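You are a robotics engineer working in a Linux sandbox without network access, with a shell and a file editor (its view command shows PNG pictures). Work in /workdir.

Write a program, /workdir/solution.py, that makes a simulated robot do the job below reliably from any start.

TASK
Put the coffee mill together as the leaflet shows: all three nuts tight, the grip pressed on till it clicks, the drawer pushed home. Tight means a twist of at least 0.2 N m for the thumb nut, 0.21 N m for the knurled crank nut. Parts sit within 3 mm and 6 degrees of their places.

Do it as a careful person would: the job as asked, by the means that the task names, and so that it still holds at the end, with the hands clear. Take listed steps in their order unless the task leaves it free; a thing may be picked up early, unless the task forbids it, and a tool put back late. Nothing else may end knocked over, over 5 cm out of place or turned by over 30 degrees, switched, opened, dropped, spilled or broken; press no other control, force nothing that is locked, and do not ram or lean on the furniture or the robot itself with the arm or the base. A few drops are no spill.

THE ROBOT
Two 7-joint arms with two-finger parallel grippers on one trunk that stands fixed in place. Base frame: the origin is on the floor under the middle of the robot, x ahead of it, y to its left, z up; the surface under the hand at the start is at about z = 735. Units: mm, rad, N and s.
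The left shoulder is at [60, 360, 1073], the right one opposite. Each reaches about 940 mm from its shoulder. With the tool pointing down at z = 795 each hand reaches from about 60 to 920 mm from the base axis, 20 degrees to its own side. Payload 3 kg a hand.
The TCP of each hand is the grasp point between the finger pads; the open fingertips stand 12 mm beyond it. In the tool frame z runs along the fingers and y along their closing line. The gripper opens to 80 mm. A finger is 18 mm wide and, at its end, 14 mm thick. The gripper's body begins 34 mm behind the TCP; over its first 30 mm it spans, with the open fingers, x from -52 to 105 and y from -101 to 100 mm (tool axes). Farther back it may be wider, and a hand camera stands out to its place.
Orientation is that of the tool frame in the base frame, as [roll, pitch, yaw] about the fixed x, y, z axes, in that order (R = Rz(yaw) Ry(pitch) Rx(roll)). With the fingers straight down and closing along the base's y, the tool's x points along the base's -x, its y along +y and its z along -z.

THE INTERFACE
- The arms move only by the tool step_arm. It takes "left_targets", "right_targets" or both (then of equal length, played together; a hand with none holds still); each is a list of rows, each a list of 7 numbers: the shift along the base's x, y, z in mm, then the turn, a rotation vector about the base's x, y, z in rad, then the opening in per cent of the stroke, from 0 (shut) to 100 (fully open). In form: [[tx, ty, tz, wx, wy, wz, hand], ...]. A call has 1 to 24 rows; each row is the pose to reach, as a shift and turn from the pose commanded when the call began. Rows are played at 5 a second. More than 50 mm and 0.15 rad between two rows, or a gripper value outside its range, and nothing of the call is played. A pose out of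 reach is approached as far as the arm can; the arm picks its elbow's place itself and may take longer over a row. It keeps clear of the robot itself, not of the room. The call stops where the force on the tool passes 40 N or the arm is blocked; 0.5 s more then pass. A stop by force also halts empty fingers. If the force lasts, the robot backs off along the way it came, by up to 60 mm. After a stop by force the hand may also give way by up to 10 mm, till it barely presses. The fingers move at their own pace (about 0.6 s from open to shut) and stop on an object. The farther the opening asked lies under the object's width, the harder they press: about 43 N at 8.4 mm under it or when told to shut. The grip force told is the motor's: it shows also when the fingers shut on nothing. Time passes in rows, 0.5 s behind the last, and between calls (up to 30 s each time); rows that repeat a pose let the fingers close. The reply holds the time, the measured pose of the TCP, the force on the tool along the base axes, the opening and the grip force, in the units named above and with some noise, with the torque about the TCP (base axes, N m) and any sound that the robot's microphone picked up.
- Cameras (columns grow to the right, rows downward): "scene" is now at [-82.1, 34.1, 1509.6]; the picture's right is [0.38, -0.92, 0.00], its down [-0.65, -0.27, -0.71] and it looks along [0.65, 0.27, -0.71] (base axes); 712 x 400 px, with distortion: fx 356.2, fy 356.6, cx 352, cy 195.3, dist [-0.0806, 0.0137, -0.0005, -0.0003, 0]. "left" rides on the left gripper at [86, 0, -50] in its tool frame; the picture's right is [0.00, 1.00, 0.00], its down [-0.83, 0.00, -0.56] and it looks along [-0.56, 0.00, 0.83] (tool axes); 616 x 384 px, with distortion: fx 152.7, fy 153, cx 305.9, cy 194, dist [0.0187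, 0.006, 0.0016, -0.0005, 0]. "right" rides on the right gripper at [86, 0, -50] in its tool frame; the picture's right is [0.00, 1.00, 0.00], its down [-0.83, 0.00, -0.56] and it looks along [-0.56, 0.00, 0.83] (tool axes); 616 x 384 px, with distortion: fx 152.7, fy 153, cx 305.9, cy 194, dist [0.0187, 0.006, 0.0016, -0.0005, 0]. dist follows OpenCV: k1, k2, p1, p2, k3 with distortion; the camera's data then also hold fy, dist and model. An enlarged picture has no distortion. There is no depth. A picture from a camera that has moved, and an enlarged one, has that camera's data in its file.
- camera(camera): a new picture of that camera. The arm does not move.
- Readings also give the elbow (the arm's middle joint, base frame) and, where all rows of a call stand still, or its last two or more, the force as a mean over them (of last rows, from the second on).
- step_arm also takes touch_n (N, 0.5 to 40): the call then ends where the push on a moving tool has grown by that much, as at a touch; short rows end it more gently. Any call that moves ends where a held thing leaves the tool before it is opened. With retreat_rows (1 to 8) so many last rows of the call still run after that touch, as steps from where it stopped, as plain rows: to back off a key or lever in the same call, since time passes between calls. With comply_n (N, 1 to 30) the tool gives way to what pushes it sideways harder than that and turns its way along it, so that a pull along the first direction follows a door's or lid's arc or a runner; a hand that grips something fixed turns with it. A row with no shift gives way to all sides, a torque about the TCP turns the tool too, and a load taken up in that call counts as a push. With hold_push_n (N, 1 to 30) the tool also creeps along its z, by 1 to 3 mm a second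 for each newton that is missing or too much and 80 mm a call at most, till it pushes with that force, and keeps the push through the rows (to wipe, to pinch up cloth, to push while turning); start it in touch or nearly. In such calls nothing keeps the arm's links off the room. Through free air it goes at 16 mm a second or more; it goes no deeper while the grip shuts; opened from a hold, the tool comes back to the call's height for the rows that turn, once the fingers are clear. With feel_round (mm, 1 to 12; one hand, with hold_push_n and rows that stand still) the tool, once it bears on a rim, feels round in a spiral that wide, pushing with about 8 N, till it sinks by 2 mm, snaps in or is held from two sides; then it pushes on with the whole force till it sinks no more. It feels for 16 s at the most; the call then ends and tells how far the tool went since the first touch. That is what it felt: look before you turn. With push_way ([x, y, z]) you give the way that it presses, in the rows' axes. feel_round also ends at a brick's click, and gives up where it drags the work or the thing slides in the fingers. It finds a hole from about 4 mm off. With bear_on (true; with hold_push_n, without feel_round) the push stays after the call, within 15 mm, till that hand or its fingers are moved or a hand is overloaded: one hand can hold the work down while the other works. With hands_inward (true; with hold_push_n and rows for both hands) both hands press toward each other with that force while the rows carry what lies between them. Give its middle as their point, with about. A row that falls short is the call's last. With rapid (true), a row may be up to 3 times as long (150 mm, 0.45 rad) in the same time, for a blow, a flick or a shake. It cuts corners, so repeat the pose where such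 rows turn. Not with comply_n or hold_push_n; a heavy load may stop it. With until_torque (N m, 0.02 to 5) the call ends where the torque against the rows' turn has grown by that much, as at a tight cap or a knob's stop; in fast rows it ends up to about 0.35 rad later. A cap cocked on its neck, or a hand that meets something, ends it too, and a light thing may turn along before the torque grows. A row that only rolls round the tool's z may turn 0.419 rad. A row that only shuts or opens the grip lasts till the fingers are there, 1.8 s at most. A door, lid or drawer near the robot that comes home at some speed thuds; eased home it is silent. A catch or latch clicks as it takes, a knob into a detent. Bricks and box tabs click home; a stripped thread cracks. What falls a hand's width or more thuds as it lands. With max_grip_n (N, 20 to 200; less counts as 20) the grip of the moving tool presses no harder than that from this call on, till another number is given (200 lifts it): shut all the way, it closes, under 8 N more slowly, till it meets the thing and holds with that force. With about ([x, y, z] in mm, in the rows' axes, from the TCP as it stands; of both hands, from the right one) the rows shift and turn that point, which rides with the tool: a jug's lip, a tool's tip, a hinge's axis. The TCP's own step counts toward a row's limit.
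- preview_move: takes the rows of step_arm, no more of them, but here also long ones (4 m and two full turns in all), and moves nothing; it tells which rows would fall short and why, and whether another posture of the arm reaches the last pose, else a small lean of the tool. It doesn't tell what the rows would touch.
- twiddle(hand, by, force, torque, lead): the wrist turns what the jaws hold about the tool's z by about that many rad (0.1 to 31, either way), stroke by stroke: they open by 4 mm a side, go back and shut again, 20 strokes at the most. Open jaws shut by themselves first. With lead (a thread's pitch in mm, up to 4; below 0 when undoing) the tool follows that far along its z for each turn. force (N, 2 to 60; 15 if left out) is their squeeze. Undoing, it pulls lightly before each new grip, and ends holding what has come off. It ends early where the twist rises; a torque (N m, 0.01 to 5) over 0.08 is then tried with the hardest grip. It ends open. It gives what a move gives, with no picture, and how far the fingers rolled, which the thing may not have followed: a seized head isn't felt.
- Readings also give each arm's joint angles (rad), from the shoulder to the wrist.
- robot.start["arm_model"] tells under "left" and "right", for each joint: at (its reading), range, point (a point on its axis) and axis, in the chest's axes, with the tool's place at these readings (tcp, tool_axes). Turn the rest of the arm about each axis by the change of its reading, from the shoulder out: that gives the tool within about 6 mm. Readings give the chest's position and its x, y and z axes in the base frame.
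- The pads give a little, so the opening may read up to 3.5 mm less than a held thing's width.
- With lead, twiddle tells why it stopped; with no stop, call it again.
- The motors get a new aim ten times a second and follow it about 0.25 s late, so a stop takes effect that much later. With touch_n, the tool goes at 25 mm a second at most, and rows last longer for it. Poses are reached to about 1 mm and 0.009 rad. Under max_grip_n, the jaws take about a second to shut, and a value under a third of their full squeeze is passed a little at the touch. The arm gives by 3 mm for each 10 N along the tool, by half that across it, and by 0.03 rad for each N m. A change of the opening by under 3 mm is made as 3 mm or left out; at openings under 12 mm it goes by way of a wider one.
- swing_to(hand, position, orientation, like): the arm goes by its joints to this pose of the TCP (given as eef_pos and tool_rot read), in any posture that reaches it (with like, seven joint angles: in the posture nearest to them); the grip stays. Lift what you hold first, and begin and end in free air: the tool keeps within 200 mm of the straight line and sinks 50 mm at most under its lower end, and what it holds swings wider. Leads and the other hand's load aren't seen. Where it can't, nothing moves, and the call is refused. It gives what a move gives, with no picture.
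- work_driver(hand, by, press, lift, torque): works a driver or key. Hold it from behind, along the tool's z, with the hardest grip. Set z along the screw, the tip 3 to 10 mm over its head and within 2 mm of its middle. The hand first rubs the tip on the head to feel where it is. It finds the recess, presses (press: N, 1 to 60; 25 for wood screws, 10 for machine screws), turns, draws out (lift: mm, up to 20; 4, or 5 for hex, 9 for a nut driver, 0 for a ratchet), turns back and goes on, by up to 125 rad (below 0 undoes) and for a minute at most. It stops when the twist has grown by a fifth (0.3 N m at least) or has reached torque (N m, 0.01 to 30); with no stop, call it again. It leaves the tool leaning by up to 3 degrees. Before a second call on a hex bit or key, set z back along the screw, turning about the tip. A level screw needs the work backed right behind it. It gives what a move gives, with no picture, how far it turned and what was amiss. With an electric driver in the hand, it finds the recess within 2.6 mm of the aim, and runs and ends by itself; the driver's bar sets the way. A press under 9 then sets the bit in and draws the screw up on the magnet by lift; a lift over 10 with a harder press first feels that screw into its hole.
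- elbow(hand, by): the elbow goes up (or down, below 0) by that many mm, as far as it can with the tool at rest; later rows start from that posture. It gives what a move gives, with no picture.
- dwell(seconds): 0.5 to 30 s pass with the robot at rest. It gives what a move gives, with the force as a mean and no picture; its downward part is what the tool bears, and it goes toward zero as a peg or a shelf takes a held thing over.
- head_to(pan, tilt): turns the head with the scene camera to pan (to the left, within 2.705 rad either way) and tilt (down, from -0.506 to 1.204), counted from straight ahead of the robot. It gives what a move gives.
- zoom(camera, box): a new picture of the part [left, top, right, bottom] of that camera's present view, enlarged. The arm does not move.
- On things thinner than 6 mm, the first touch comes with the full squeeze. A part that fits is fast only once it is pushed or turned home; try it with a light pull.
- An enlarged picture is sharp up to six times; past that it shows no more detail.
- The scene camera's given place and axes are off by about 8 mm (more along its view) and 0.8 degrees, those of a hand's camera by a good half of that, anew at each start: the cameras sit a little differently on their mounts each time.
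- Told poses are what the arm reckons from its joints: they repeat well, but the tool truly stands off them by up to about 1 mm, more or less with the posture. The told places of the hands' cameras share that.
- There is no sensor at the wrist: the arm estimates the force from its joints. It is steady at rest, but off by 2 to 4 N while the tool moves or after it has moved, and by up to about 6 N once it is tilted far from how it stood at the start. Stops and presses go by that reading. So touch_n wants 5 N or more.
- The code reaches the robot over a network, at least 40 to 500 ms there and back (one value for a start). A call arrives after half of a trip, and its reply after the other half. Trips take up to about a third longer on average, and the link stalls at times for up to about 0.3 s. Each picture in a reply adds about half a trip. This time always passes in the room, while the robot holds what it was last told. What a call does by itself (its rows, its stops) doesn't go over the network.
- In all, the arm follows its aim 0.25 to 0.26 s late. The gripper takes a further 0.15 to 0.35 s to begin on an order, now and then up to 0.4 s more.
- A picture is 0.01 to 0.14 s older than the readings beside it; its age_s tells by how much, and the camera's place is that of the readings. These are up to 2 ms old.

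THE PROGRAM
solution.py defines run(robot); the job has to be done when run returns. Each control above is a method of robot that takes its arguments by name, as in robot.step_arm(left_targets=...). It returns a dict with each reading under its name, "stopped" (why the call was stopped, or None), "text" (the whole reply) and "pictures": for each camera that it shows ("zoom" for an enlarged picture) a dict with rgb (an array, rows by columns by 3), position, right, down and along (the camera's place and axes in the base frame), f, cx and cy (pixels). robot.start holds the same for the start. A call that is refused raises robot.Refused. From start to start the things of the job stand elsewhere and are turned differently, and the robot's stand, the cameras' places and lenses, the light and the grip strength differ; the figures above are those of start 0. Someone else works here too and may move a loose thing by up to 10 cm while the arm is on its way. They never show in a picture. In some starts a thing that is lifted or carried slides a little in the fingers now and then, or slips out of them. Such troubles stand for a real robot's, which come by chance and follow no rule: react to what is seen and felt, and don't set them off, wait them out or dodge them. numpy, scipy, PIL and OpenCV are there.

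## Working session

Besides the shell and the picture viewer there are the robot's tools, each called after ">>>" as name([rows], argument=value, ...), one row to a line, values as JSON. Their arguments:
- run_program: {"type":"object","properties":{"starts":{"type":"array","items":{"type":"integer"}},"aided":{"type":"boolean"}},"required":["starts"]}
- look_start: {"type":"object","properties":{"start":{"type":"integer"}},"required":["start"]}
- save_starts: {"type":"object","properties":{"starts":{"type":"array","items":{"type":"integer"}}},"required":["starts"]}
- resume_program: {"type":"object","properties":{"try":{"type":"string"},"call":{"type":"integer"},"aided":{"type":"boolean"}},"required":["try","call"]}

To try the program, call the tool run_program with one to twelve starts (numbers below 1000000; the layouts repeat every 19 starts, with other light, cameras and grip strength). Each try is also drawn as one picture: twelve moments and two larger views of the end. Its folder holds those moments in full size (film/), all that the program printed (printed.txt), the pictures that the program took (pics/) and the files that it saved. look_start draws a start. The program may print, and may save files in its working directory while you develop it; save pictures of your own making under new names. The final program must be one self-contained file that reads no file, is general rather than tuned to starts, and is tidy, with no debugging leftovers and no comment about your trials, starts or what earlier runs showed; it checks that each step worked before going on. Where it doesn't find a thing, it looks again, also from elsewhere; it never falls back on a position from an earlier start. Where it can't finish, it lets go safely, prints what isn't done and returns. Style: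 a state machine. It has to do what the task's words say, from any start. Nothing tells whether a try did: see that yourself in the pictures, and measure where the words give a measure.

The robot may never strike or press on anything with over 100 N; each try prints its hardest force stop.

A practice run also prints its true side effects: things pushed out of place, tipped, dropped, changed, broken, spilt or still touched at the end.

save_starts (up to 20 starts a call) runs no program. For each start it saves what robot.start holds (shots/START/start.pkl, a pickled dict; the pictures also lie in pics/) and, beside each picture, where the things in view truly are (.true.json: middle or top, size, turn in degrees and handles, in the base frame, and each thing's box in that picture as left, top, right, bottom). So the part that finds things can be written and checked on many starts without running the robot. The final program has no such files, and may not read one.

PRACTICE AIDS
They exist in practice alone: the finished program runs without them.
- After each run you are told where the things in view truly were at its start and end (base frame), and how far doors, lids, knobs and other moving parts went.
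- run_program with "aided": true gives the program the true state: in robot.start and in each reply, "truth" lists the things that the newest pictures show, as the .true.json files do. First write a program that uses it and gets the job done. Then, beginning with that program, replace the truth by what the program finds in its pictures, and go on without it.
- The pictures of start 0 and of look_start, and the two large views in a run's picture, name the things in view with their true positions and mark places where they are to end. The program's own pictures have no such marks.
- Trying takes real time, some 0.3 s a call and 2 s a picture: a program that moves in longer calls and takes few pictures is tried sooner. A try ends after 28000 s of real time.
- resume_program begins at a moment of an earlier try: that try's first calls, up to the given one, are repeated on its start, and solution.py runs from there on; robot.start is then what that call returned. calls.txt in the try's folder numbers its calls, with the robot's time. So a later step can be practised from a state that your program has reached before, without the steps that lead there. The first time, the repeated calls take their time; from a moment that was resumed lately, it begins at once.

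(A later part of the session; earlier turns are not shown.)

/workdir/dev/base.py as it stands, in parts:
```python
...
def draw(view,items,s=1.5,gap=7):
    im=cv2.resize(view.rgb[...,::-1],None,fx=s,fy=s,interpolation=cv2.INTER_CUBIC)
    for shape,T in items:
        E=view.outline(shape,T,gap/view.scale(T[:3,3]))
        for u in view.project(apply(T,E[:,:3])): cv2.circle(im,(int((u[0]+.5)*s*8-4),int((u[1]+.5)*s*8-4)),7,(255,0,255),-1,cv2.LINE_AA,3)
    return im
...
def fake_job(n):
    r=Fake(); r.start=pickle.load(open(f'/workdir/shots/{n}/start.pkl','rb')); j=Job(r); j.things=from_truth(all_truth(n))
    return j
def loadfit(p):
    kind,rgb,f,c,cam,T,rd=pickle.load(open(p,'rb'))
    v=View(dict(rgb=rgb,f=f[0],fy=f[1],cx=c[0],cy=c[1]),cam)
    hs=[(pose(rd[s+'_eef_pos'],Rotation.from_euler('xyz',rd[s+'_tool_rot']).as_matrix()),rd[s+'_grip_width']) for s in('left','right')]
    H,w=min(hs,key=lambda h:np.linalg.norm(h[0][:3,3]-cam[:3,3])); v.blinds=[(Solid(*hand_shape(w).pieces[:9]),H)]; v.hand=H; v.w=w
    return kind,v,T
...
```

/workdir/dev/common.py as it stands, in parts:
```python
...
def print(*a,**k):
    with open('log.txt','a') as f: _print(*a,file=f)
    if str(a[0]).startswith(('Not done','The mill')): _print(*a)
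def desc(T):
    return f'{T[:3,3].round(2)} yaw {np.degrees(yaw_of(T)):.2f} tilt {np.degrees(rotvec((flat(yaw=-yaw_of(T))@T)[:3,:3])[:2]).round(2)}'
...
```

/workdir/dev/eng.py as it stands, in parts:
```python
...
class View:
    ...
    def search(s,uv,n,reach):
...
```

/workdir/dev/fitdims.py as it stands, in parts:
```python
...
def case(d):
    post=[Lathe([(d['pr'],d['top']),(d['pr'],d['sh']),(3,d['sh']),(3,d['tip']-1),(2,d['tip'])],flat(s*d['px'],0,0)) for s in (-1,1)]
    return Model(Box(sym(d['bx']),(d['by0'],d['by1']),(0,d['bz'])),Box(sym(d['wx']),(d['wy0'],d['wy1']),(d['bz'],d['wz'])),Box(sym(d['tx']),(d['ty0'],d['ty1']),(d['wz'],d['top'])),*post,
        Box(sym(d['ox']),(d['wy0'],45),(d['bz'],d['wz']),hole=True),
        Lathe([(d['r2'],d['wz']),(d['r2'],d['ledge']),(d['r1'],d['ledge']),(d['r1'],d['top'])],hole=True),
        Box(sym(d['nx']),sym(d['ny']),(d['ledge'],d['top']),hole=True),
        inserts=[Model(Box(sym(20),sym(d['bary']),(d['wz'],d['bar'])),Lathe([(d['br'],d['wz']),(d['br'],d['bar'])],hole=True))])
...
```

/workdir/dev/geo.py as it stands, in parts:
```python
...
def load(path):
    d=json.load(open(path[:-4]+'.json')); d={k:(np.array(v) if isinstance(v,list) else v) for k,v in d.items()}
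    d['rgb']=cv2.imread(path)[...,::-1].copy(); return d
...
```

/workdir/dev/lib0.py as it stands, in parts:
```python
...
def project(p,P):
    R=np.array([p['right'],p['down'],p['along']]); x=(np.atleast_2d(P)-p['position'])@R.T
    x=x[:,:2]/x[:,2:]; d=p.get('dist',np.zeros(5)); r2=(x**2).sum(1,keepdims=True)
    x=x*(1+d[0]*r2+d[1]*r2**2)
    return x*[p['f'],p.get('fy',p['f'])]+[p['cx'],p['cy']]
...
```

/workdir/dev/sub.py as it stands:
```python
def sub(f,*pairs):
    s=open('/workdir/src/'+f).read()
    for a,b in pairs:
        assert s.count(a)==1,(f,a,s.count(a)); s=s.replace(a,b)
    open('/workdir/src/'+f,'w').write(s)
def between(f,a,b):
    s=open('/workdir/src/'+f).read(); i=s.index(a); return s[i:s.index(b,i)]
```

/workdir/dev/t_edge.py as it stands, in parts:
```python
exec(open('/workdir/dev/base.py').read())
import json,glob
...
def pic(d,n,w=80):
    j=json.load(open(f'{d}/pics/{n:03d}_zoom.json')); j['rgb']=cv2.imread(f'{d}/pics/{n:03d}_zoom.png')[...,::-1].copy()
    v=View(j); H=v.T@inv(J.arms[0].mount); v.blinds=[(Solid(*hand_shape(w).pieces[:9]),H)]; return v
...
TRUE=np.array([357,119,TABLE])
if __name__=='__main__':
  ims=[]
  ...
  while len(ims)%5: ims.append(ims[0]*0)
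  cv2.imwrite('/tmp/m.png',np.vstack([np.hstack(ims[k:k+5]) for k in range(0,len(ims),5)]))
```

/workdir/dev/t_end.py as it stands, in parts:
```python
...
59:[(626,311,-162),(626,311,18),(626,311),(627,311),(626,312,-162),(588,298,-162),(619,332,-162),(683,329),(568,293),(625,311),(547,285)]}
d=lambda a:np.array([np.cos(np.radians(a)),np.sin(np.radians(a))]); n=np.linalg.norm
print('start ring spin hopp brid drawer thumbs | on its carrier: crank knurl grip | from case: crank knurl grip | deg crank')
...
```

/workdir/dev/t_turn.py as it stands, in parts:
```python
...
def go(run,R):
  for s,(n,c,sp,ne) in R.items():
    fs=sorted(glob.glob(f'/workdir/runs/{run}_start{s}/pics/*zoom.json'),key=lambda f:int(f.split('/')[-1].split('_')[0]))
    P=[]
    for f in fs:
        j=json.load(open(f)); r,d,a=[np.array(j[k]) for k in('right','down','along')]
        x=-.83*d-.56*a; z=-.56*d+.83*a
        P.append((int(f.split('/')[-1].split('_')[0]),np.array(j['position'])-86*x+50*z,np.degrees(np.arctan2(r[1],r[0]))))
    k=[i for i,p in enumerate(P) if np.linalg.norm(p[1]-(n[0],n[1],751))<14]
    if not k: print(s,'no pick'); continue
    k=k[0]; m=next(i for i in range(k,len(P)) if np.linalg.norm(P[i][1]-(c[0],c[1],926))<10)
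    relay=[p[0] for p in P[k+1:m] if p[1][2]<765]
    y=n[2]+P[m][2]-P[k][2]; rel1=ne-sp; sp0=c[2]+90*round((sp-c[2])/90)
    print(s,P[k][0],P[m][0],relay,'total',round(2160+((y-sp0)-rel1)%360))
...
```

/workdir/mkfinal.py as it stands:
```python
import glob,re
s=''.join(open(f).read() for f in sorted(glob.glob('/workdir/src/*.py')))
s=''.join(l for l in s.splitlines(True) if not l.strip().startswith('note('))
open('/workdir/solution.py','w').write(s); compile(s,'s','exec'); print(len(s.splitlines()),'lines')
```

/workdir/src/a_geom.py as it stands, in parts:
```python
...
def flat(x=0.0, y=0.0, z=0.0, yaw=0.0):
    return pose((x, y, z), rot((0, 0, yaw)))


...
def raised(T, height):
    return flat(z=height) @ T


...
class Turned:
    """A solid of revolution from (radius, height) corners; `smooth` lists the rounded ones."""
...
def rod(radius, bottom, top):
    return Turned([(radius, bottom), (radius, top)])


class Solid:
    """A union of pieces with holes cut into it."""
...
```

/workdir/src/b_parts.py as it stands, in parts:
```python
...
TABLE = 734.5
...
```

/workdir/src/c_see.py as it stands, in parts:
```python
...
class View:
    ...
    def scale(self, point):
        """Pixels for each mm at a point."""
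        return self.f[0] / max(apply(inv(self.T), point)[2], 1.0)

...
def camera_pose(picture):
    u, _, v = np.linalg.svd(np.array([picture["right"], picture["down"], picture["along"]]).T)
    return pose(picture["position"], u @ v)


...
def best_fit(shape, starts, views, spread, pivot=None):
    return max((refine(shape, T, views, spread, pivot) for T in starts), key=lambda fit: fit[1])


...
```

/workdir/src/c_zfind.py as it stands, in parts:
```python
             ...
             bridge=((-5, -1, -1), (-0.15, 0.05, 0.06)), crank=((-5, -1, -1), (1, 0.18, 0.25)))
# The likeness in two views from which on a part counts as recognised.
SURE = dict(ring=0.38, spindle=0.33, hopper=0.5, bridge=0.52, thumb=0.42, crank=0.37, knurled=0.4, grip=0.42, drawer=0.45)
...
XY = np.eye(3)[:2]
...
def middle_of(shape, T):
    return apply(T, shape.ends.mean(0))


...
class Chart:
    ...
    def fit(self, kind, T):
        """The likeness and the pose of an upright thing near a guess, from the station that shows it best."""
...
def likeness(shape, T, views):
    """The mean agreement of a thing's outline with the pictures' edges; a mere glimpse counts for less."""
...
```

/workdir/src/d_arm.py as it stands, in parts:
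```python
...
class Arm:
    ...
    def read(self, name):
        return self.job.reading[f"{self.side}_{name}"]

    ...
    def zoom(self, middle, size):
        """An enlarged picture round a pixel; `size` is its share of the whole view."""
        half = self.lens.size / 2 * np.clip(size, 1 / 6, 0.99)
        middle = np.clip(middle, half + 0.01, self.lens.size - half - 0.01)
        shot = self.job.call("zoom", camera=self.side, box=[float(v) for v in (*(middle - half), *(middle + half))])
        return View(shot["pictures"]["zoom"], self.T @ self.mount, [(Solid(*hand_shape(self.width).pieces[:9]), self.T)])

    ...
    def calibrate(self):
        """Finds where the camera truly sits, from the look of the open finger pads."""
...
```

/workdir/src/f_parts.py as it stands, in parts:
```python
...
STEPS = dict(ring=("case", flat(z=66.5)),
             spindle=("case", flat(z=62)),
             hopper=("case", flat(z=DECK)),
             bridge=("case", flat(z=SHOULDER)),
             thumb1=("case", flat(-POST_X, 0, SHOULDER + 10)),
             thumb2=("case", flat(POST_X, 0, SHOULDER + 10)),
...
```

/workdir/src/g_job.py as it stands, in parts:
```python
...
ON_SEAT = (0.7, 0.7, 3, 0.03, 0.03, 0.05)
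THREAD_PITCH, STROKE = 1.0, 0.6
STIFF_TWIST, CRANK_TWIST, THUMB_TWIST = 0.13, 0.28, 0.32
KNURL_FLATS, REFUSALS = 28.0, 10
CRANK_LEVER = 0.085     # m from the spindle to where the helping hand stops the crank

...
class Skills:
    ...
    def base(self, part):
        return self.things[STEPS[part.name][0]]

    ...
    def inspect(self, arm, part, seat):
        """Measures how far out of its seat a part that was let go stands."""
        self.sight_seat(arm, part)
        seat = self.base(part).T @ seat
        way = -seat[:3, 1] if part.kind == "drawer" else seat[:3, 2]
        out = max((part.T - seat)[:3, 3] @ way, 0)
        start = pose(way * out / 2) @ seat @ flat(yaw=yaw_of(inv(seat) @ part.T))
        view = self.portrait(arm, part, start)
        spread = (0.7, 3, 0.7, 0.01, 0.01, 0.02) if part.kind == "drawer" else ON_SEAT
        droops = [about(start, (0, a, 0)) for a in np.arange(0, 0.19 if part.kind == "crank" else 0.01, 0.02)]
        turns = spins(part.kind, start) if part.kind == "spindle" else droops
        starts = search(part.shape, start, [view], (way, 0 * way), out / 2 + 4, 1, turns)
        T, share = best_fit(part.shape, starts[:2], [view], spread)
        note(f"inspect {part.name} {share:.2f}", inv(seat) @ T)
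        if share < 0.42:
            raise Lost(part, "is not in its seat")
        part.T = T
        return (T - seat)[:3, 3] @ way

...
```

```bash
cd /workdir; cat src/b_parts.py; grep -n "class \|def " src/a_geom.py; ls runs/070_start74/pics | grep zoom.json | sort -n | head -26 | tr '\n' ' '
```

```text
# ---------------------------------------------------------------- the mill's parts (mm, origin in the foot)

TABLE = 734.5
FLOOR, WALL, DECK, SHOULDER, POST_X, CRANK_ARM, BLOCK = 12.7, 53.7, 80.5, 126.7, 60.0, 81.7, 14.0


class Card(Solid):
    """The leaflet: a tent card that is known by its rim and the lines of its printed grid."""

    SLOPE = np.array([0, 0.438, 0.899])

    def __init__(self):
        super().__init__(*[Box(212, (14 * k, 195 - 4.5 * k), (29 * k, 29 * k + 29)) for k in range(10)])

    def outline(self, eye, gap):
        lines = [((-201, v), (201, v)) for v in (10, 98, 184, 271)] + [((-210, 0), (210, 0))]
        lines += [((u, 10), (u, 271)) for u in (-210, -201, -100.5, 0, 100.5, 201, 210)]
        return np.vstack([segment(*[(u, 0, 0) + v * self.SLOPE for u, v in line], 2 * gap) for line in lines])


SHAPES = dict(
    case=Solid(
        Solid(Box(78.8, 64.8, (0, FLOOR)), Box(65.9, WALL, (FLOOR, 52.4)), Box(73.9, 57.8, (52.4, DECK)),
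              *[Placed(Turned([(6.4, DECK), (6.4, SHOULDER), (3, SHOULDER), (3, 146.3), (2, 147.3)]), flat(x))
                for x in (-POST_X, POST_X)],
              holes=[Box(29.6, (-WALL, 41), (FLOOR, 52.4)), Box(28.5, 4.6, (66, DECK)),
                     Turned([(16.5, 52.4), (16.5, 66), (21.6, 66), (21.6, DECK)])]),
        Solid(Box(20, 8.4, (54, 62.3)), holes=[rod(4.6, 54, 62.3)])),
    ring=Solid(rod(21, 0, 27), Box(27.6, 3.6, (0, 13)), holes=[Turned([(14.5, 0), (17.2, 27)])]),
    spindle=Solid(Turned([(4, -8), (4, 0), (13.3, 0), (7.1, 27), (6, 27), (6, 93.6)]),
                  Box(3.4, 3.4, (93.6, 105)), Turned([(3, 105), (3, 117.2), (2, 118.2)])),
    leaflet=Card(),
    block=Solid(Box(35, 35, (0, BLOCK))),
    hopper=Solid(Turned([(29.4, 0), (29.4, 2), (24.8, 2), (24.8, 14.7), (37.2, 24), (42.85, 33), (44.85, 45)], smooth=(4, 5)),
                 holes=[Turned([(21.8, 0), (21.8, 15.4), (33.7, 24), (40.1, 33), (42.9, 45)], smooth=(2, 3))]),
    bridge=Solid(Box(71, 10.8, (0, 10)), rod(9.8, 10, 10.4),
                 holes=[rod(6.5, 0, 10.4), *[Placed(rod(4.1, 0, 10), flat(x)) for x in (-POST_X, POST_X)]]),
    thumb=Solid(Turned([(8.5, 0), (8.5, 3.9), (12.5, 3.9), (13.3, 5), (13.3, 14), (12.3, 15)]), holes=[rod(3.3, 0, 15)]),
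    crank=Solid(Box(10.9, 10.9, (0, 11.9)), Box((10.9, 90.2), 6.55, (0, 8.8)),
                Placed(Turned([(4, 8.8), (4, 25.8), (2.8, 27)]), flat(CRANK_ARM)), holes=[Box(4.2, 4.2, (0, 11.9))]),
    knurled=Solid(Turned([(9, 0), (9, 3.7), (14.6, 5.4), (14.6, 15.6), (13.6, 16.7), (7, 19.8), (1, 20)], smooth=(3, 4, 5, 6)),
                  holes=[rod(3.2, 0, 12)]),
    grip=Solid(Turned([(10.5, 0), (10.5, 7.9), (15.3, 17), (15.55, 24.6), (14.5, 29.6), (10.6, 32.5), (4, 34.2)],
                      smooth=(1, 2, 3, 4, 5, 6))),
    drawer=Solid(Box(28.3, (0, 91.4), (0, 37.5)), Box(32.7, (-8.4, 0), (0.5, 38.6)),
                 Placed(Turned([(5, 8.4), (5, 15.6), (9.5, 19.5), (9.5, 26.4), (8, 28.6)]),
                        pose((0, 0, 20.6), rot((PI / 2, 0, 0)))),
                 holes=[Box(25.4, (3.1, 88), (2.6, 37.5))]))


def hand_shape(opening):
    """The gripper in its tool frame."""
    half = opening / 2
    fingers = [Box(width, sorted((side * (half + near), side * (half + far))), z)
               for side in (-1, 1)
               for width, near, far, z in ((9, 0, 14.5, (-5.5, 12)), (10, 7, 20, (-14, -5.5)),
                                           (10.5, 12, 26.5, (-24, -14)), (10.5, 8, 26.5, (-34, -24)))]
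    return Solid(*fingers, Box(21, 102, (-60, -34)), Box(31, 104, (-105, -60)), Box((-52, -21), 16, (-80, -37)),
                 Box((68, 106), 15, (-78, -37)), Box((21, 70), 9, (-105, -62)), Box(46, 104, (-160, -98)))


SHAPES["helper"] = hand_shape(0)
SHAPES["stand"] = Solid(SHAPES["block"], Placed(SHAPES["spindle"], flat(z=BLOCK)))


def pad_edges(opening):
    """The crisp edges of both finger pads that the hand's camera sees."""
    x, top, mid, groove, deep = 8.8, -5.4, 3.38, 2.19, 1.57
    rim = [(x, 7, top), (x, 0, top), (groove, 0, top), (0, deep, top), (-groove, 0, top), (-x, 0, top), (-x, 7, top)]
    lines = list(zip(rim, rim[1:])) + [
        ((x, deep, mid), (x, 0, mid + groove)), ((x, deep, mid), (x, 0, mid - groove)),
        ((6.89, 0.5, 11.3), (6.89, 8, 11.3)), ((-x, 0, top), (-x, 0, mid - groove)),
        ((x, 9.51, top + 1), (x, 9.51, 9)), ((x, 14.23, top + 1), (x, 14.23, 9))]
    found = []
    for side in (-1, 1):
        for line in lines:
            a, b = (np.array(line) + (0, opening / 2, 0)) * (1, side, 1)
            found.append(segment(a + 0.3 * unit(b - a), b - 0.3 * unit(b - a), 0.5))
    return np.vstack(found)
22:class Trouble(Exception):
28:def rot(vector):
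32:def rotvec(matrix):
36:def pose(place=(0, 0, 0), turn=None):
44:def flat(x=0.0, y=0.0, z=0.0, yaw=0.0):
48:def nudge(change):
52:def apply(T, points):
56:def raised(T, height):
60:def yaw_of(T):
64:def tilt_of(T):
68:def wrap(angle, period=2 * PI):
72:def unit(v):
81:def segment(a, b, gap):
89:def carry(T, edges):
93:class Box:
96:    def __init__(self, x, y, z):
99:    def distance(self, P):
103:    def edges(self, eye, gap):
113:class Turned:
116:    def __init__(self, corners, smooth=()):
121:    def distance(self, P):
127:    def edges(self, eye, gap):
148:class Placed:
151:    def __init__(self, solid, at):
156:    def distance(self, P):
159:    def edges(self, eye, gap):
163:def corners_of(solid):
167:def rod(radius, bottom, top):
171:class Solid:
174:    def __init__(self, *pieces, holes=()):
180:    def distance(self, P):
186:    def edges(self, eye, gap):
199:    def hides(self, P, eye):
208:    def outline(self, eye, gap):
213:    def skin(self):
002_zoom.json 003_zoom.json 004_zoom.json 005_zoom.json 006_zoom.json 007_zoom.json 009_zoom.json 010_zoom.json 011_zoom.json 015_zoom.json 016_zoom.json 017_zoom.json 018_zoom.json 019_zoom.json 021_zoom.json 022_zoom.json 023_zoom.json 024_zoom.json 027_zoom.json 028_zoom.json 029_zoom.json 030_zoom.json 031_zoom.json 035_zoom.json 038_zoom.json 041_zoom.json 
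```

```bash
cd /workdir; cat > dev/t_insp.py <<'E'
exec(open('/workdir/dev/base.py').read())
import json,glob
LOG=[]
def note(tag,T): LOG.append((tag,T))
def nums(d): return sorted(int(f.split('/')[-1].split('_')[0]) for f in glob.glob(d+'/pics/*zoom.json'))
def shot(d,n):
    j=json.load(open(f'{d}/pics/{n:03d}_zoom.json')); j['rgb']=cv2.imread(f'{d}/pics/{n:03d}_zoom.png')[...,::-1].copy(); return j
def feed(j,arm,d,ns,width):
    q=list(ns); H=camera_pose(shot(d,ns[0]))@inv(arm.mount0)
    j.reading=dict(j.reading); j.reading.update({arm.side+'_eef_pos':H[:3,3],arm.side+'_tool_rot':Rotation.from_matrix(H[:3,:3]).as_euler('xyz'),arm.side+'_grip_width':width})
    j.call=lambda name,**k:dict(pictures=dict(zoom=shot(d,q.pop(0))))
def job(run,s,case):
    d=f'/workdir/runs/{run}_start{s}'; j=fake_job(s); ns=nums(d)
    for a in j.arms: a.mount0=a.mount
    order=j.arms[::-1] if case[1]>0 else j.arms
    for a,k in zip(order,(0,9)): feed(j,a,d,ns[k:k+4],80); a.calibrate()
    j.things['case'].T=flat(case[0],case[1],TABLE,np.radians(case[2]))
    for name in('ring','spindle','hopper','bridge','thumb1','thumb2','crank','knurled'):
        th=j.things[name]; th.T=j.base(th).T@STEPS[name][1]; th.done=th.on_mill=name!='knurled'
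    return j,d
if __name__=='__main__':
  ims=[]
  for s,case,side,pairs in((74,(664,-118,-14),1,(375,456,468,472)),(72,(667,394,-176),0,(1173,1185,1198,1201,1268,1280,1292,1295))):
    j,d=job('070',s,case); arm=j.arms[side]; nut=j.things['knurled']
    _p=j.portrait; V=[]
    j.portrait=lambda *a:V.append(_p(*a)) or V[-1]
    for n in pairs:
        feed(j,arm,d,(n,n+1),41); nut.T=raised(j.base(nut).T@STEPS['knurled'][1],6 if s==74 else 0); LOG.clear()
        try: j.inspect(arm,nut,STEPS['knurled'][1])
        except Trouble as e: print(e)
        print(s,n,LOG[-1][0],desc(LOG[-1][1]),'case',desc(j.things['case'].T))
        T=j.base(nut).T@STEPS['knurled'][1]@LOG[-1][1]; v=V[-1]; print('    likeness',round(likeness(nut.shape,T,[v]),2),'px/mm',v.scale(T[:3,3]).round(1))
        im=draw(v,[(nut.shape,T)],1.5,5); u=(v.project(middle_of(nut.shape,T))*1.5).astype(int)
        im=cv2.copyMakeBorder(im,170,170,170,170,0)[u[1]:u[1]+340,u[0]:u[0]+340].copy(); cv2.putText(im,f'{s} {n}',(3,15),0,.5,(0,255,0)); ims.append(im)
  cv2.imwrite('/tmp/m.png',np.vstack([np.hstack(ims[k:k+4]) for k in range(0,len(ims),4)]))
E
python3 dev/t_insp.py
```

```text
74 375 inspect knurled 0.75 [ 0.22 -0.04  6.66] yaw 0.53 tilt [-0.3   0.23] case [ 664.91 -118.16  734.57] yaw -14.52 tilt [0.01 0.  ]
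    likeness 0.58 px/mm 3.7
the knurled is not in its seat
74 456 inspect knurled 0.18 [-0.6  -1.55  5.5 ] yaw 1.07 tilt [ 1.58 -0.67] case [ 665.04 -116.35  734.71] yaw -15.59 tilt [0.01 0.01]
    likeness 0.26 px/mm 3.7
the knurled is not in its seat
74 468 inspect knurled 0.15 [-0.42 -0.05  2.13] yaw -1.20 tilt [-0.  -0.4] case [ 665.54 -118.2   734.98] yaw -14.39 tilt [-0.02 -0.  ]
    likeness 0.15 px/mm 3.7
the knurled is not in its seat
74 472 inspect knurled 0.36 [-1.34 -1.36  3.79] yaw -0.01 tilt [ 1.3  -1.38] case [ 664.73 -117.83  735.01] yaw -14.43 tilt [0. 0.]
    likeness 0.31 px/mm 3.7
72 1173 inspect knurled 0.66 [-0.92  0.52  1.1 ] yaw -0.43 tilt [ 0.07 -0.92] case [667.79 393.41 734.59] yaw -175.56 tilt [-0.01  0.01]
    likeness 0.56 px/mm 3.7
72 1185 inspect knurled 0.69 [-0.8   0.66  1.52] yaw -0.16 tilt [-0.72 -0.85] case [668.26 394.44 734.58] yaw -175.40 tilt [-0.02  0.03]
    likeness 0.57 px/mm 3.7
72 1198 inspect knurled 0.54 [ 0.13 -0.25  2.32] yaw 0.04 tilt [0.42 0.01] case [668.04 393.51 734.61] yaw -175.43 tilt [-0.03  0.03]
    likeness 0.49 px/mm 3.8
72 1201 inspect knurled 0.89 [0.44 0.4  0.44] yaw -0.34 tilt [-0.52  0.44] case [668.1  394.08 734.74] yaw -175.08 tilt [-0.05  0.04]
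    likeness 0.66 px/mm 2.2
72 1268 inspect knurled 0.65 [-0.77  0.18 -0.06] yaw 0.39 tilt [ 0.45 -0.56] case [667.99 393.43 734.66] yaw -175.46 tilt [-0.05  0.04]
    likeness 0.6 px/mm 3.7
72 1280 inspect knurled 0.68 [-0.59  0.6   1.41] yaw -0.22 tilt [-0.43 -0.76] case [668.05 394.64 734.65] yaw -175.24 tilt [-0.06  0.04]
    likeness 0.58 px/mm 3.7
72 1292 inspect knurled 0.54 [1.13 0.5  2.47] yaw 0.04 tilt [-0.43  0.96] case [668.5  394.74 734.69] yaw -175.28 tilt [-0.07  0.04]
    likeness 0.51 px/mm 3.8
72 1295 inspect knurled 0.89 [0.61 0.5  0.5 ] yaw -0.24 tilt [-0.52  0.64] case [667.61 394.72 734.74] yaw -175.05 tilt [-0.08  0.04]
    likeness 0.67 px/mm 2.2
```

View /tmp/m.png

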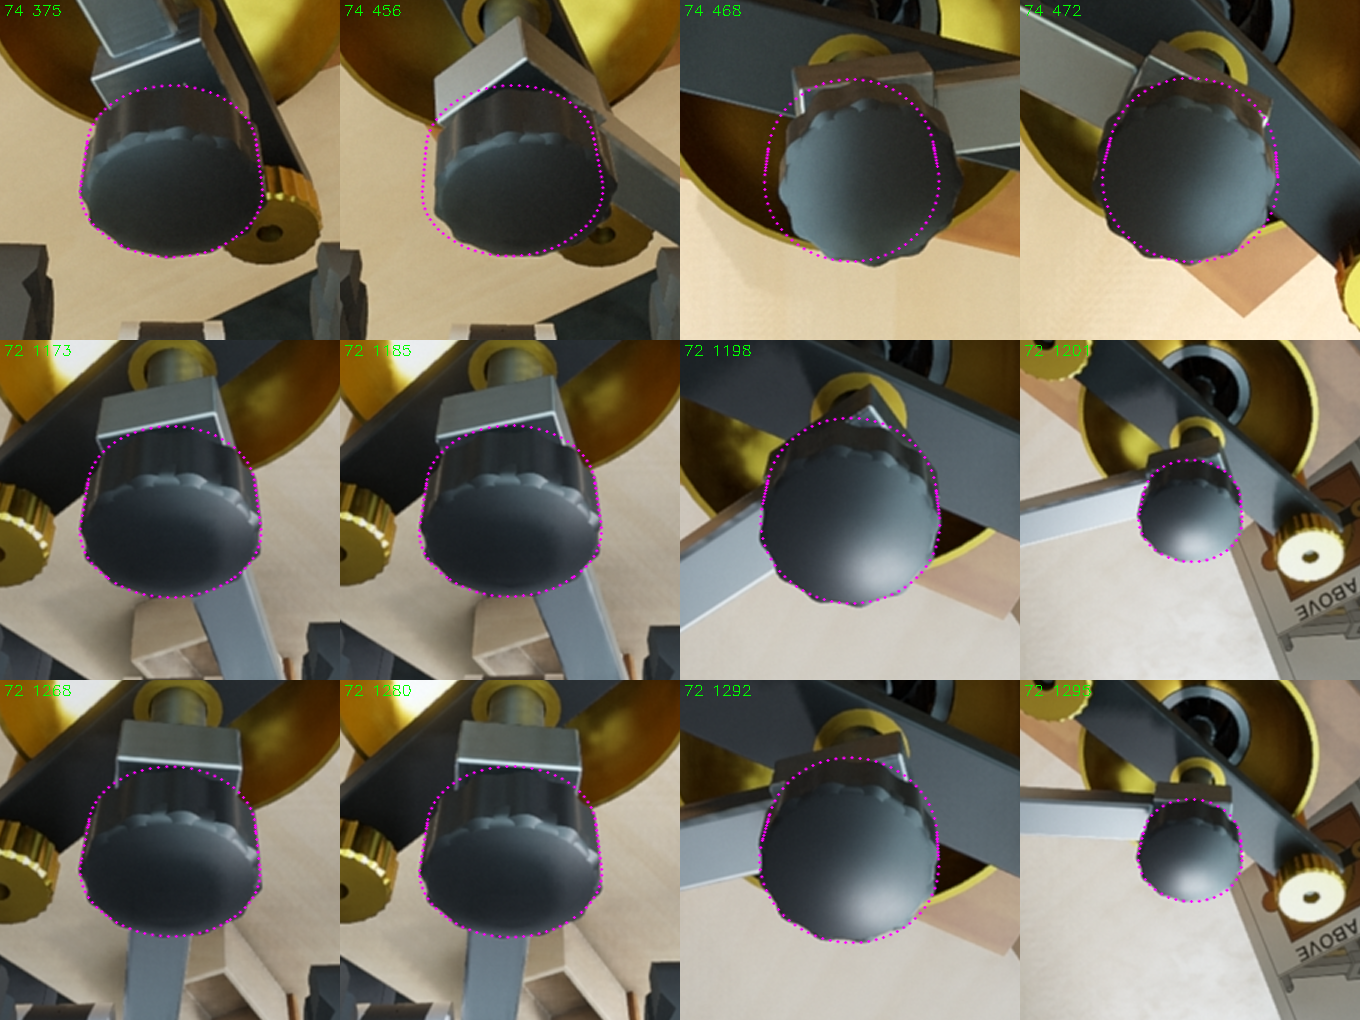

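```bash
cd /workdir; python3 - <<'E'
exec(open('dev/sub.py').read())
sub('g_job.py',
("""        T, share = best_fit(part.shape, starts[:2], [view], spread)
        note(f"inspect""","""        T, share = best_fit(part.shape, starts[:2], [view], spread)
        if share < 0.5 and self.base(part).kind != "case":
            starts = search(part.shape, starts[0], [view], (way, 0 * way), out / 2 + 4, 1, SPINDLE_PLAY)
            T, share = max((T, share), best_fit(part.shape, starts[:4], [view], spread), key=lambda fit: fit[1])
        note(f"inspect"""),
("""THREAD_PITCH, STROKE = 1.0, 0.6
""","""SPINDLE_PLAY = [flat(x, y) for x, y in product(range(-3, 4), repeat=2) if np.hypot(x, y) < 4]
THREAD_PITCH, STROKE = 1.0, 0.6
"""))
E
time python3 dev/t_insp.py; grep -v "^[0-9]* [0-9.]* s [a-z_]*$" runs/070_start76/calls.txt | head; python3 - <<'E'
import itertools
L=[l.split() for l in open('/workdir/runs/070_start76/calls.txt') if l[0].isdigit()]
s=''
for name,g in itertools.groupby(L[:392],key=lambda l:l[3]):
    g=list(g); s+=f'{g[0][0]}:'+{'step_arm':'S%d'%len(g),'zoom':'z%d'%len(g)}.get(name,name)+' '
print(s)
E
```

```text
74 375 inspect knurled 0.75 [ 0.22 -0.04  6.66] yaw 0.53 tilt [-0.3   0.23] case [ 664.91 -118.16  734.57] yaw -14.52 tilt [0.01 0.  ]
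    likeness 0.58 px/mm 3.7
74 456 inspect knurled 0.73 [-1.14 -3.65  5.97] yaw 1.07 tilt [ 0.36 -0.55] case [ 665.04 -116.35  734.71] yaw -15.59 tilt [0.01 0.01]
    likeness 0.63 px/mm 3.7
74 468 inspect knurled 0.72 [-2.63 -2.87  7.25] yaw -1.20 tilt [ 0.14 -0.03] case [ 665.54 -118.2   734.98] yaw -14.39 tilt [-0.02 -0.  ]
    likeness 0.66 px/mm 3.8
74 472 inspect knurled 0.67 [-3.48 -1.05  7.57] yaw -0.00 tilt [ 0.14 -0.36] case [ 664.73 -117.83  735.01] yaw -14.43 tilt [0. 0.]
    likeness 0.5 px/mm 3.8
72 1173 inspect knurled 0.66 [-0.92  0.52  1.1 ] yaw -0.43 tilt [ 0.07 -0.92] case [667.79 393.41 734.59] yaw -175.56 tilt [-0.01  0.01]
    likeness 0.56 px/mm 3.7
72 1185 inspect knurled 0.69 [-0.8   0.66  1.52] yaw -0.16 tilt [-0.72 -0.85] case [668.26 394.44 734.58] yaw -175.40 tilt [-0.02  0.03]
    likeness 0.57 px/mm 3.7
72 1198 inspect knurled 0.54 [ 0.13 -0.25  2.32] yaw 0.04 tilt [0.42 0.01] case [668.04 393.51 734.61] yaw -175.43 tilt [-0.03  0.03]
    likeness 0.49 px/mm 3.8
72 1201 inspect knurled 0.89 [0.44 0.4  0.44] yaw -0.34 tilt [-0.52  0.44] case [668.1  394.08 734.74] yaw -175.08 tilt [-0.05  0.04]
    likeness 0.66 px/mm 2.2
72 1268 inspect knurled 0.65 [-0.77  0.18 -0.06] yaw 0.39 tilt [ 0.45 -0.56] case [667.99 393.43 734.66] yaw -175.46 tilt [-0.05  0.04]
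    likeness 0.6 px/mm 3.7
72 1280 inspect knurled 0.68 [-0.59  0.6   1.41] yaw -0.22 tilt [-0.43 -0.76] case [668.05 394.64 734.65] yaw -175.24 tilt [-0.06  0.04]
    likeness 0.58 px/mm 3.7
72 1292 inspect knurled 0.54 [1.13 0.5  2.47] yaw 0.04 tilt [-0.43  0.96] case [668.5  394.74 734.69] yaw -175.28 tilt [-0.07  0.04]
    likeness 0.51 px/mm 3.8
72 1295 inspect knurled 0.89 [0.61 0.5  0.5 ] yaw -0.24 tilt [-0.52  0.64] case [667.61 394.72 734.74] yaw -175.05 tilt [-0.08  0.04]
    likeness 0.67 px/mm 2.2
1:S1 2:z9 11:S2 13:z9 22:S1 23:z5 28:S2 30:z2 32:S1 33:z1 34:S2 36:z1 37:S1 38:z1 39:S2 41:z1 42:S5 47:z1 48:S1 49:z1 50:S2 52:z1 53:S1 54:z1 55:S2 57:z2 59:S25 84:z1 85:S1 86:z2 88:S4 92:z1 93:S2 95:z2 97:S1 98:z1 99:S1 100:z1 101:S1 102:z1 103:S2 105:z1 106:S1 107:z1 108:S2 110:z2 112:S3 115:z1 116:S2 118:z2 120:S2 122:z1 123:S1 124:z1 125:S3 128:z1 129:S1 130:z2 132:S5 137:z1 138:S2 140:z2 142:S2 144:z1 145:S1 146:z1 147:S2 149:z1 150:S1 151:z1 152:S1 153:z2 155:S21 176:z1 177:S2 179:z2 181:S2 183:z1 184:S1 185:z1 186:S2 188:z1 189:S1 190:z1 191:S2 193:z2 195:S2 197:z1 198:S3 201:z2 203:S1 204:twiddle 205:S4 209:z2 211:S1 212:twiddle 213:S4 217:z2 219:S1 220:twiddle 221:S3 224:z4 228:S2 230:z1 231:S1 232:z1 233:S2 235:z1 236:S1 237:z1 238:S2 240:z2 242:S2 244:z1 245:S3 248:z2 250:S1 251:twiddle 252:S3 255:z2 257:S1 258:twiddle 259:S3 262:z2 264:S1 265:twiddle 266:S3 269:z4 273:S2 275:z1 276:S1 277:z1 278:S2 280:z1 281:S1 282:z1 283:S1 284:z3 287:S2 289:z1 290:S2 292:z2 294:S2 296:z1 297:S1 298:z1 299:S2 301:z1 302:S1 303:z1 304:S1 305:z2 307:S25 332:z1 333:S1 334:z2 336:S44 380:z1 381:S3 384:z2 386:S1 387:swing_to 388:S4 392:z1 
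real	0m21.875s
user	0m38.542s
sys	0m0.722s
```

View /tmp/m.png

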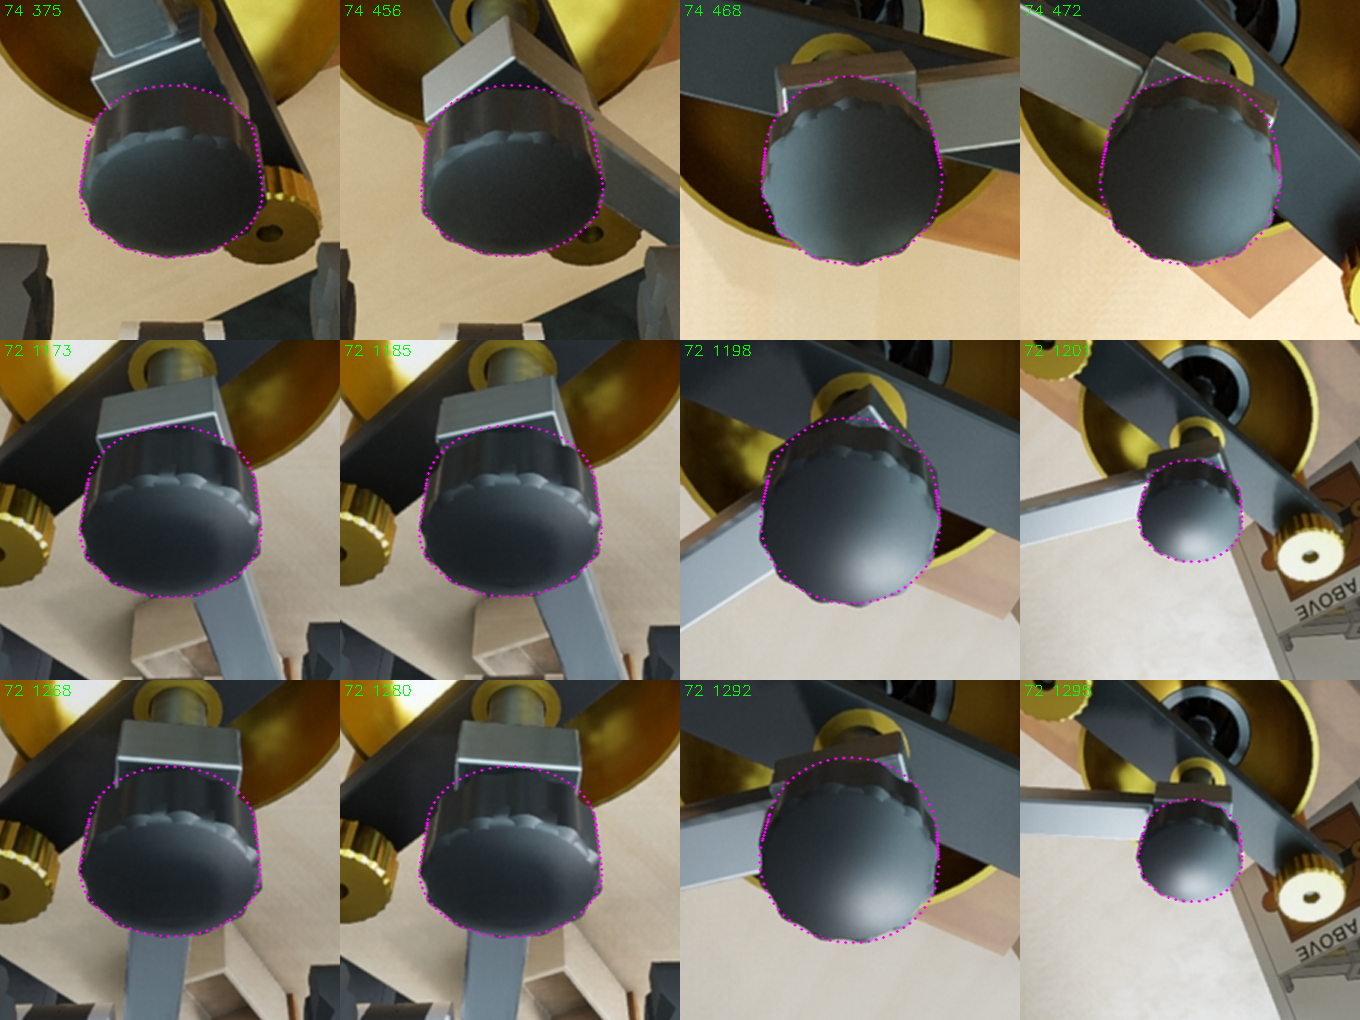

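```bash
cd /workdir; python3 - <<'E'
exec(open('dev/sub.py').read())
sub('g_job.py',
("""            starts = search(part.shape, starts[0], [view], (way, 0 * way), out / 2 + 4, 1, SPINDLE_PLAY)
            T, share = max((T, share), best_fit(part.shape, starts[:4], [view], spread), key=lambda fit: fit[1])
""","""            starts = search(part.shape, start, [view], XY, SPINDLE_PLAY, 0.5, turns)
            T, share = max((T, share), best_fit(part.shape, starts[:2], [view], spread), key=lambda fit: fit[1])
"""),
("""SPINDLE_PLAY = [flat(x, y) for x, y in product(range(-3, 4), repeat=2) if np.hypot(x, y) < 4]
""",""),
("""CRANK_LEVER = 0.085 ""","""SPINDLE_PLAY = 5.0      # how far aside what rides on the spindle may appear
CRANK_LEVER = 0.085 """))
E
cat > dev/t_insp2.py <<'E'
exec(open('/workdir/dev/t_insp.py').read().split("if __name__")[0])
C={72:(667,394,-176),73:(652,454,-89),74:(664,-118,-14),75:(756,196,-25),76:(547,468,179),77:(788,287,-104),78:(625,311,-163),79:(767,334,-124),80:(666,387,25),81:(682,388,-93),82:(616,418,-175),83:(624,368,6)}
def model(r): return Solid(Turned([(9, 0), (9, 3.7), (r, 5.4), (r, 15.6), (r-1, 16.7), (7, 19.8), (1, 20)], smooth=(3, 4, 5, 6)),holes=[rod(3.2, 0, 12)])
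M=[model(r) for r in(14.6,14.8,15.0)]
for s in map(int,sys.argv[1:]):
    j,d=job('070',s,C[s]); arm=j.arms[C[s][1]<0]; nut=j.things['knurled']; ns=nums(d)
    def hand(n): return (camera_pose(json.load(open(f'{d}/pics/{n:03d}_zoom.json')))@inv(arm.mount0))[:3,3]
    pairs=[n for n in ns if n+1 in ns and n-1 not in ns and np.linalg.norm(hand(n)-(*C[s][:2],951))<7 and n>250]
    pairs=[375,456,468,472] if s==74 else pairs[-12::5]+([1185,1198,1280,1292] if s==72 else [])
    seat_=j.sight_seat
    for n in pairs:
        feed(j,arm,d,(n,),41)
        try: seat_(arm,nut)
        except Trouble as e: print(s,n,e); continue
        j.sight_seat=lambda *a:None; line=f'{s} {n}'
        for m in M:
            nut.shape=m; feed(j,arm,d,(n+1,),41); nut.T=raised(j.base(nut).T@STEPS['knurled'][1],6.6 if s==74 else 1); LOG.clear()
            with suppress(Trouble): j.inspect(arm,nut,STEPS['knurled'][1])
            line+=f' | {LOG[-1][0][-4:]} '+' '.join(f'{v:4.1f}' for v in LOG[-1][1][:3,3])
        print(line,flush=True)
E
export OMP_NUM_THREADS=1 OPENBLAS_NUM_THREADS=1; (python3 dev/t_insp2.py 72 73 74 75 76 77 > /tmp/a.txt 2>&1 & python3 dev/t_insp2.py 78 79 80 81 82 83 > /tmp/b.txt 2>&1; wait); cat /tmp/a.txt /tmp/b.txt
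```

```text
72 1280 | 0.67 -0.6  0.9  1.6 | 0.55 -0.5  0.8  1.4 | 0.55 -0.0  1.5  0.6
72 1381 | 0.65 -0.8  0.6  0.8 | 0.63 -0.7  0.8  0.5 | 0.59 -0.5  0.9  0.2
72 1442 | 0.59 -0.6  0.4  0.9 | 0.66 -0.5  0.5  0.6 | 0.65 -0.3  0.7  0.3
72 1185 | 0.68 -0.8  0.6  1.3 | 0.64 -0.6  0.8  1.0 | 0.51 -0.6  0.6  0.9
72 1198 | 0.55  0.3  0.2  0.3 | 0.57  0.0 -0.1 -0.1 | 0.62  0.1 -0.2 -0.6
72 1280 | 0.66 -0.6  0.8  1.4 | 0.54 -0.5  0.8  1.3 | 0.54 -0.0  1.5  0.5
72 1292 | 0.56  1.0  0.4  2.3 | 0.59  1.2  0.5  2.1 | 0.56  1.2  1.4  0.3
73 551 | 0.67  0.2  0.4  0.4 | 0.71  0.4  0.4  0.2 | 0.65  0.6  0.2 -0.3
73 622 | 0.69 -0.1  0.1  0.8 | 0.65  0.2 -0.1  0.4 | 0.56  0.3 -0.2  0.1
73 690 | 0.66  0.0  0.3  1.3 | 0.67  0.2  0.0  0.8 | 0.66  0.3 -0.1  0.5
74 375 | 0.76  0.2 -0.3  6.9 | 0.73 -0.2 -0.1  6.4 | 0.69 -0.1 -0.5  6.4
74 456 | 0.71 -3.3 -2.4  3.9 | 0.72 -4.0 -2.1  3.1 | 0.74 -3.7 -2.7  3.4
74 468 | 0.69 -3.5 -1.1  3.7 | 0.61 -3.5 -1.0  3.2 | 0.72 -3.1 -1.2  3.4
74 472 | 0.62 -2.6 -2.8  3.6 | 0.59 -2.4 -2.7  3.4 | 0.67 -2.3 -2.5  3.5
75 606 | 0.68  0.1  0.2  0.8 | 0.65 -0.0 -0.2  0.3 | 0.55 -0.1 -0.3  0.1
75 675 | 0.73  0.0  0.1  0.8 | 0.69 -0.0 -0.2  0.3 | 0.53 -0.1 -0.3  0.0
75 740 | 0.71 -0.1  0.2  1.0 | 0.68 -0.3 -0.1  0.6 | 0.63 -0.2 -0.2  0.3
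76 721 | 0.69 -0.0 -0.4  1.6 | 0.69  0.1 -0.0  1.1 | 0.67  0.3  0.3  0.6
76 790 | 0.69 -0.3 -0.1  1.1 | 0.72 -0.2  0.3  0.6 | 0.57 -0.0  0.4  0.4
76 859 | 0.74 -0.2  0.0  1.2 | 0.72 -0.0  0.4  0.7 | 0.61  0.0  0.4  0.5
77 578 | 0.56 -0.3 -0.2  0.2 | 0.70 -0.3 -0.1  0.1 | 0.72 -0.1 -0.1 -0.1
77 650 | 0.68 -0.4 -0.2  0.5 | 0.76 -0.2 -0.2  0.3 | 0.73  0.1 -0.3 -0.2
77 720 | 0.74 -0.5 -0.1  0.8 | 0.75 -0.2 -0.3  0.3 | 0.75  0.1 -0.5 -0.2
78 575 | 0.69 -0.2 -0.0  0.6 | 0.66 -0.1  0.0  0.3 | 0.65  0.2  0.1 -0.0
78 642 | 0.67 -0.3 -0.0  0.8 | 0.73 -0.3  0.2  0.5 | 0.69  0.0  0.3 -0.0
78 696 | 0.63 -0.4 -0.0  0.9 | 0.71 -0.3  0.1  0.7 | 0.72  0.0  0.4  0.2
79 682 | 0.66 -0.2  0.5  0.7 | 0.73 -0.2  0.6  0.5 | 0.74  0.2  0.6  0.0
79 755 | 0.69 -0.1  0.3  0.4 | 0.74 -0.2  0.5  0.2 | 0.74  0.1  0.6 -0.1
79 827 | 0.69 -0.1  0.3  0.2 | 0.76  0.1  0.4 -0.1 | 0.69  0.2  0.3 -0.4
80 590 | 0.71  0.4 -0.4  1.7 | 0.73  0.0 -0.5  1.1 | 0.62  0.0 -0.3  1.0
80 661 | 0.71  0.4 -0.4  1.4 | 0.71 -0.0 -0.6  0.9 | 0.61  0.1 -0.3  0.9
80 723 | 0.60  0.3 -0.3  1.6 | 0.74  0.3 -0.4  1.4 | 0.74  0.0 -0.5  0.9
81 558 | 0.65 -0.1  0.6  0.9 | 0.68  0.0  0.7  0.6 | 0.68  0.3  0.6  0.3
81 625 | 0.68 -0.0  0.4  0.8 | 0.67 -0.1  0.5  0.6 | 0.71  0.1  0.4  0.4
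81 682 | 0.68  0.0  0.3  0.9 | 0.69 -0.1  0.6  0.9 | 0.69  0.2  0.5  0.4
82 743 | 0.72 -0.4  0.1  0.7 | 0.70 -0.1  0.4  0.1 | 0.59 -0.1  0.5 -0.1
82 809 | 0.64 -0.3 -0.1  0.5 | 0.68  0.0  0.2 -0.0 | 0.64  0.1  0.3 -0.3
82 876 | 0.68 -0.4  0.1  0.7 | 0.75 -0.2  0.4  0.2 | 0.69 -0.1  0.6 -0.2
83 599 | 0.64  0.7 -0.3  1.2 | 0.67  0.6 -0.4  0.8 | 0.70  0.3 -0.7  0.3
83 668 | 0.60  0.4 -0.1  1.1 | 0.69  0.4 -0.2  0.9 | 0.69  0.2 -0.5  0.4
83 741 | 0.69  0.6 -0.4  0.8 | 0.73  0.5 -0.5  0.5 | 0.66  0.3 -0.5  0.3
```

```bash
cd /workdir; python3 mkfinal.py; cp solution.py final_v4.py; cp -r src src_old11; diff final_v3.py final_v4.py
cat > dev/t_end70.py <<'E'
src=open('/workdir/dev/t_end.py').read()
import numpy as np
R={72:[(667,394,-176),(668,395),(667,394),(667,395),(668,394),(627,390,-174),(666,416),(608,390),(727,399),(666,394),(584,386)],
73:[(652,454,-89),(651,454),(651,453),(652,453),(651,454),(653,413,-88),(630,453),(650,514),(653,394),(651,452),(654,370)],
75:[(756,196,-25),(756,196),(756,196),(756,196),(755,196),(792,179,-25),(747,176),(810,170),(702,222),(757,196),(831,161)],
76:[(547,468,179),(547,468),(546,467),(546,469),(546,468),(506,468,180),(548,490),(607,467),(487,469),(545,467),(463,468)],
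77:[(788,287,-104),(788,286),(787,287),(788,285),(788,288),(778,248,-104),(767,292),(803,345),(773,228),(787,286),(768,207)],
78:[(625,311,-163),(624,310),(623,311),(625,310),(624,311),(584,299,-163),(619,332),(682,328),(567,294),(622,311),(543,287)],
79:[(767,334,-124),(767,334),(768,334),(767,334),(768,334),(745,301,-125),(749,346),(801,384),(734,284),(767,333),(721,266)],
80:[(666,387,25),(666,386),(667,387),(666,387),(666,387),(704,404,25),(676,367),(612,361),(721,412),(668,387),(742,422)],
81:[(682,388,-93),(683,389),(683,387),(682,388),(683,388),(681,347,-93),(661,389),(680,328),(685,448),(683,386),(679,305)],
82:[(616,418,-175),(616,418),(615,417),(615,417),(615,418),(574,414,-175),(614,440),(556,412),(675,424),(613,417),(532,410)],
83:[(624,368,6),(623,367),(624,368),(623,367),(623,368),(664,372,5),(625,346),(564,362),(683,374),(625,368),(707,375)]}
exec(src[src.index('d=lambda'):])
E
python3 dev/t_end70.py
```

```text
2134 lines
1129a1130
> SPINDLE_PLAY = 5.0      # how far aside what rides on the spindle may appear
1624a1626,1628
>         if share < 0.5 and self.base(part).kind != "case":
>             starts = search(part.shape, start, [view], XY, SPINDLE_PLAY, 0.5, turns)
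>             T, share = max((T, share), best_fit(part.shape, starts[:2], [view], spread), key=lambda fit: fit[1])
start ring spin hopp brid drawer thumbs | on its carrier: crank knurl grip | from case: crank knurl grip | deg crank
72  1.4  0.0  1.0  1.0  0.6  0.9 |  0.5  1.0  1.3 |  1.3  1.0  2.7 | 2
73  1.0  1.4  1.0  1.0  0.7  1.0 |  0.7  1.0  1.1 |  1.3  2.2  2.4 | 1
75  0.0  0.0  0.0  1.0  0.5  0.7 |  0.2  1.0  1.0 |  0.2  1.0  1.1 | 0
76  0.0  1.4  1.4  1.0  0.7  0.0 |  1.0  1.0  1.0 |  1.5  2.2  2.7 | 1
77  1.0  1.0  2.0  1.0  0.7  0.9 |  0.8  1.0  0.3 |  0.6  1.4  0.8 | 0
78  1.4  2.0  1.0  1.0  0.6  0.8 |  1.1  1.0  0.9 |  3.1  3.0  3.9 | 0
79  0.0  1.0  0.0  1.0  0.7  0.6 |  0.5  1.4  0.6 |  0.2  1.0  0.4 | -1
80  1.0  1.0  0.0  0.0  0.6  0.7 |  1.0  1.0  0.3 |  2.0  2.0  2.0 | 0
81  1.4  1.4  0.0  1.0  1.3  1.1 |  0.4  1.0  0.2 |  1.7  2.2  1.9 | 0
82  0.0  1.4  1.4  1.0  0.2  1.1 |  1.5  2.0  0.4 |  2.5  3.2  2.8 | 0
83  1.4  0.0  1.4  1.0  1.3  0.7 |  0.7  1.0  1.3 |  0.5  1.0  2.3 | -1
```

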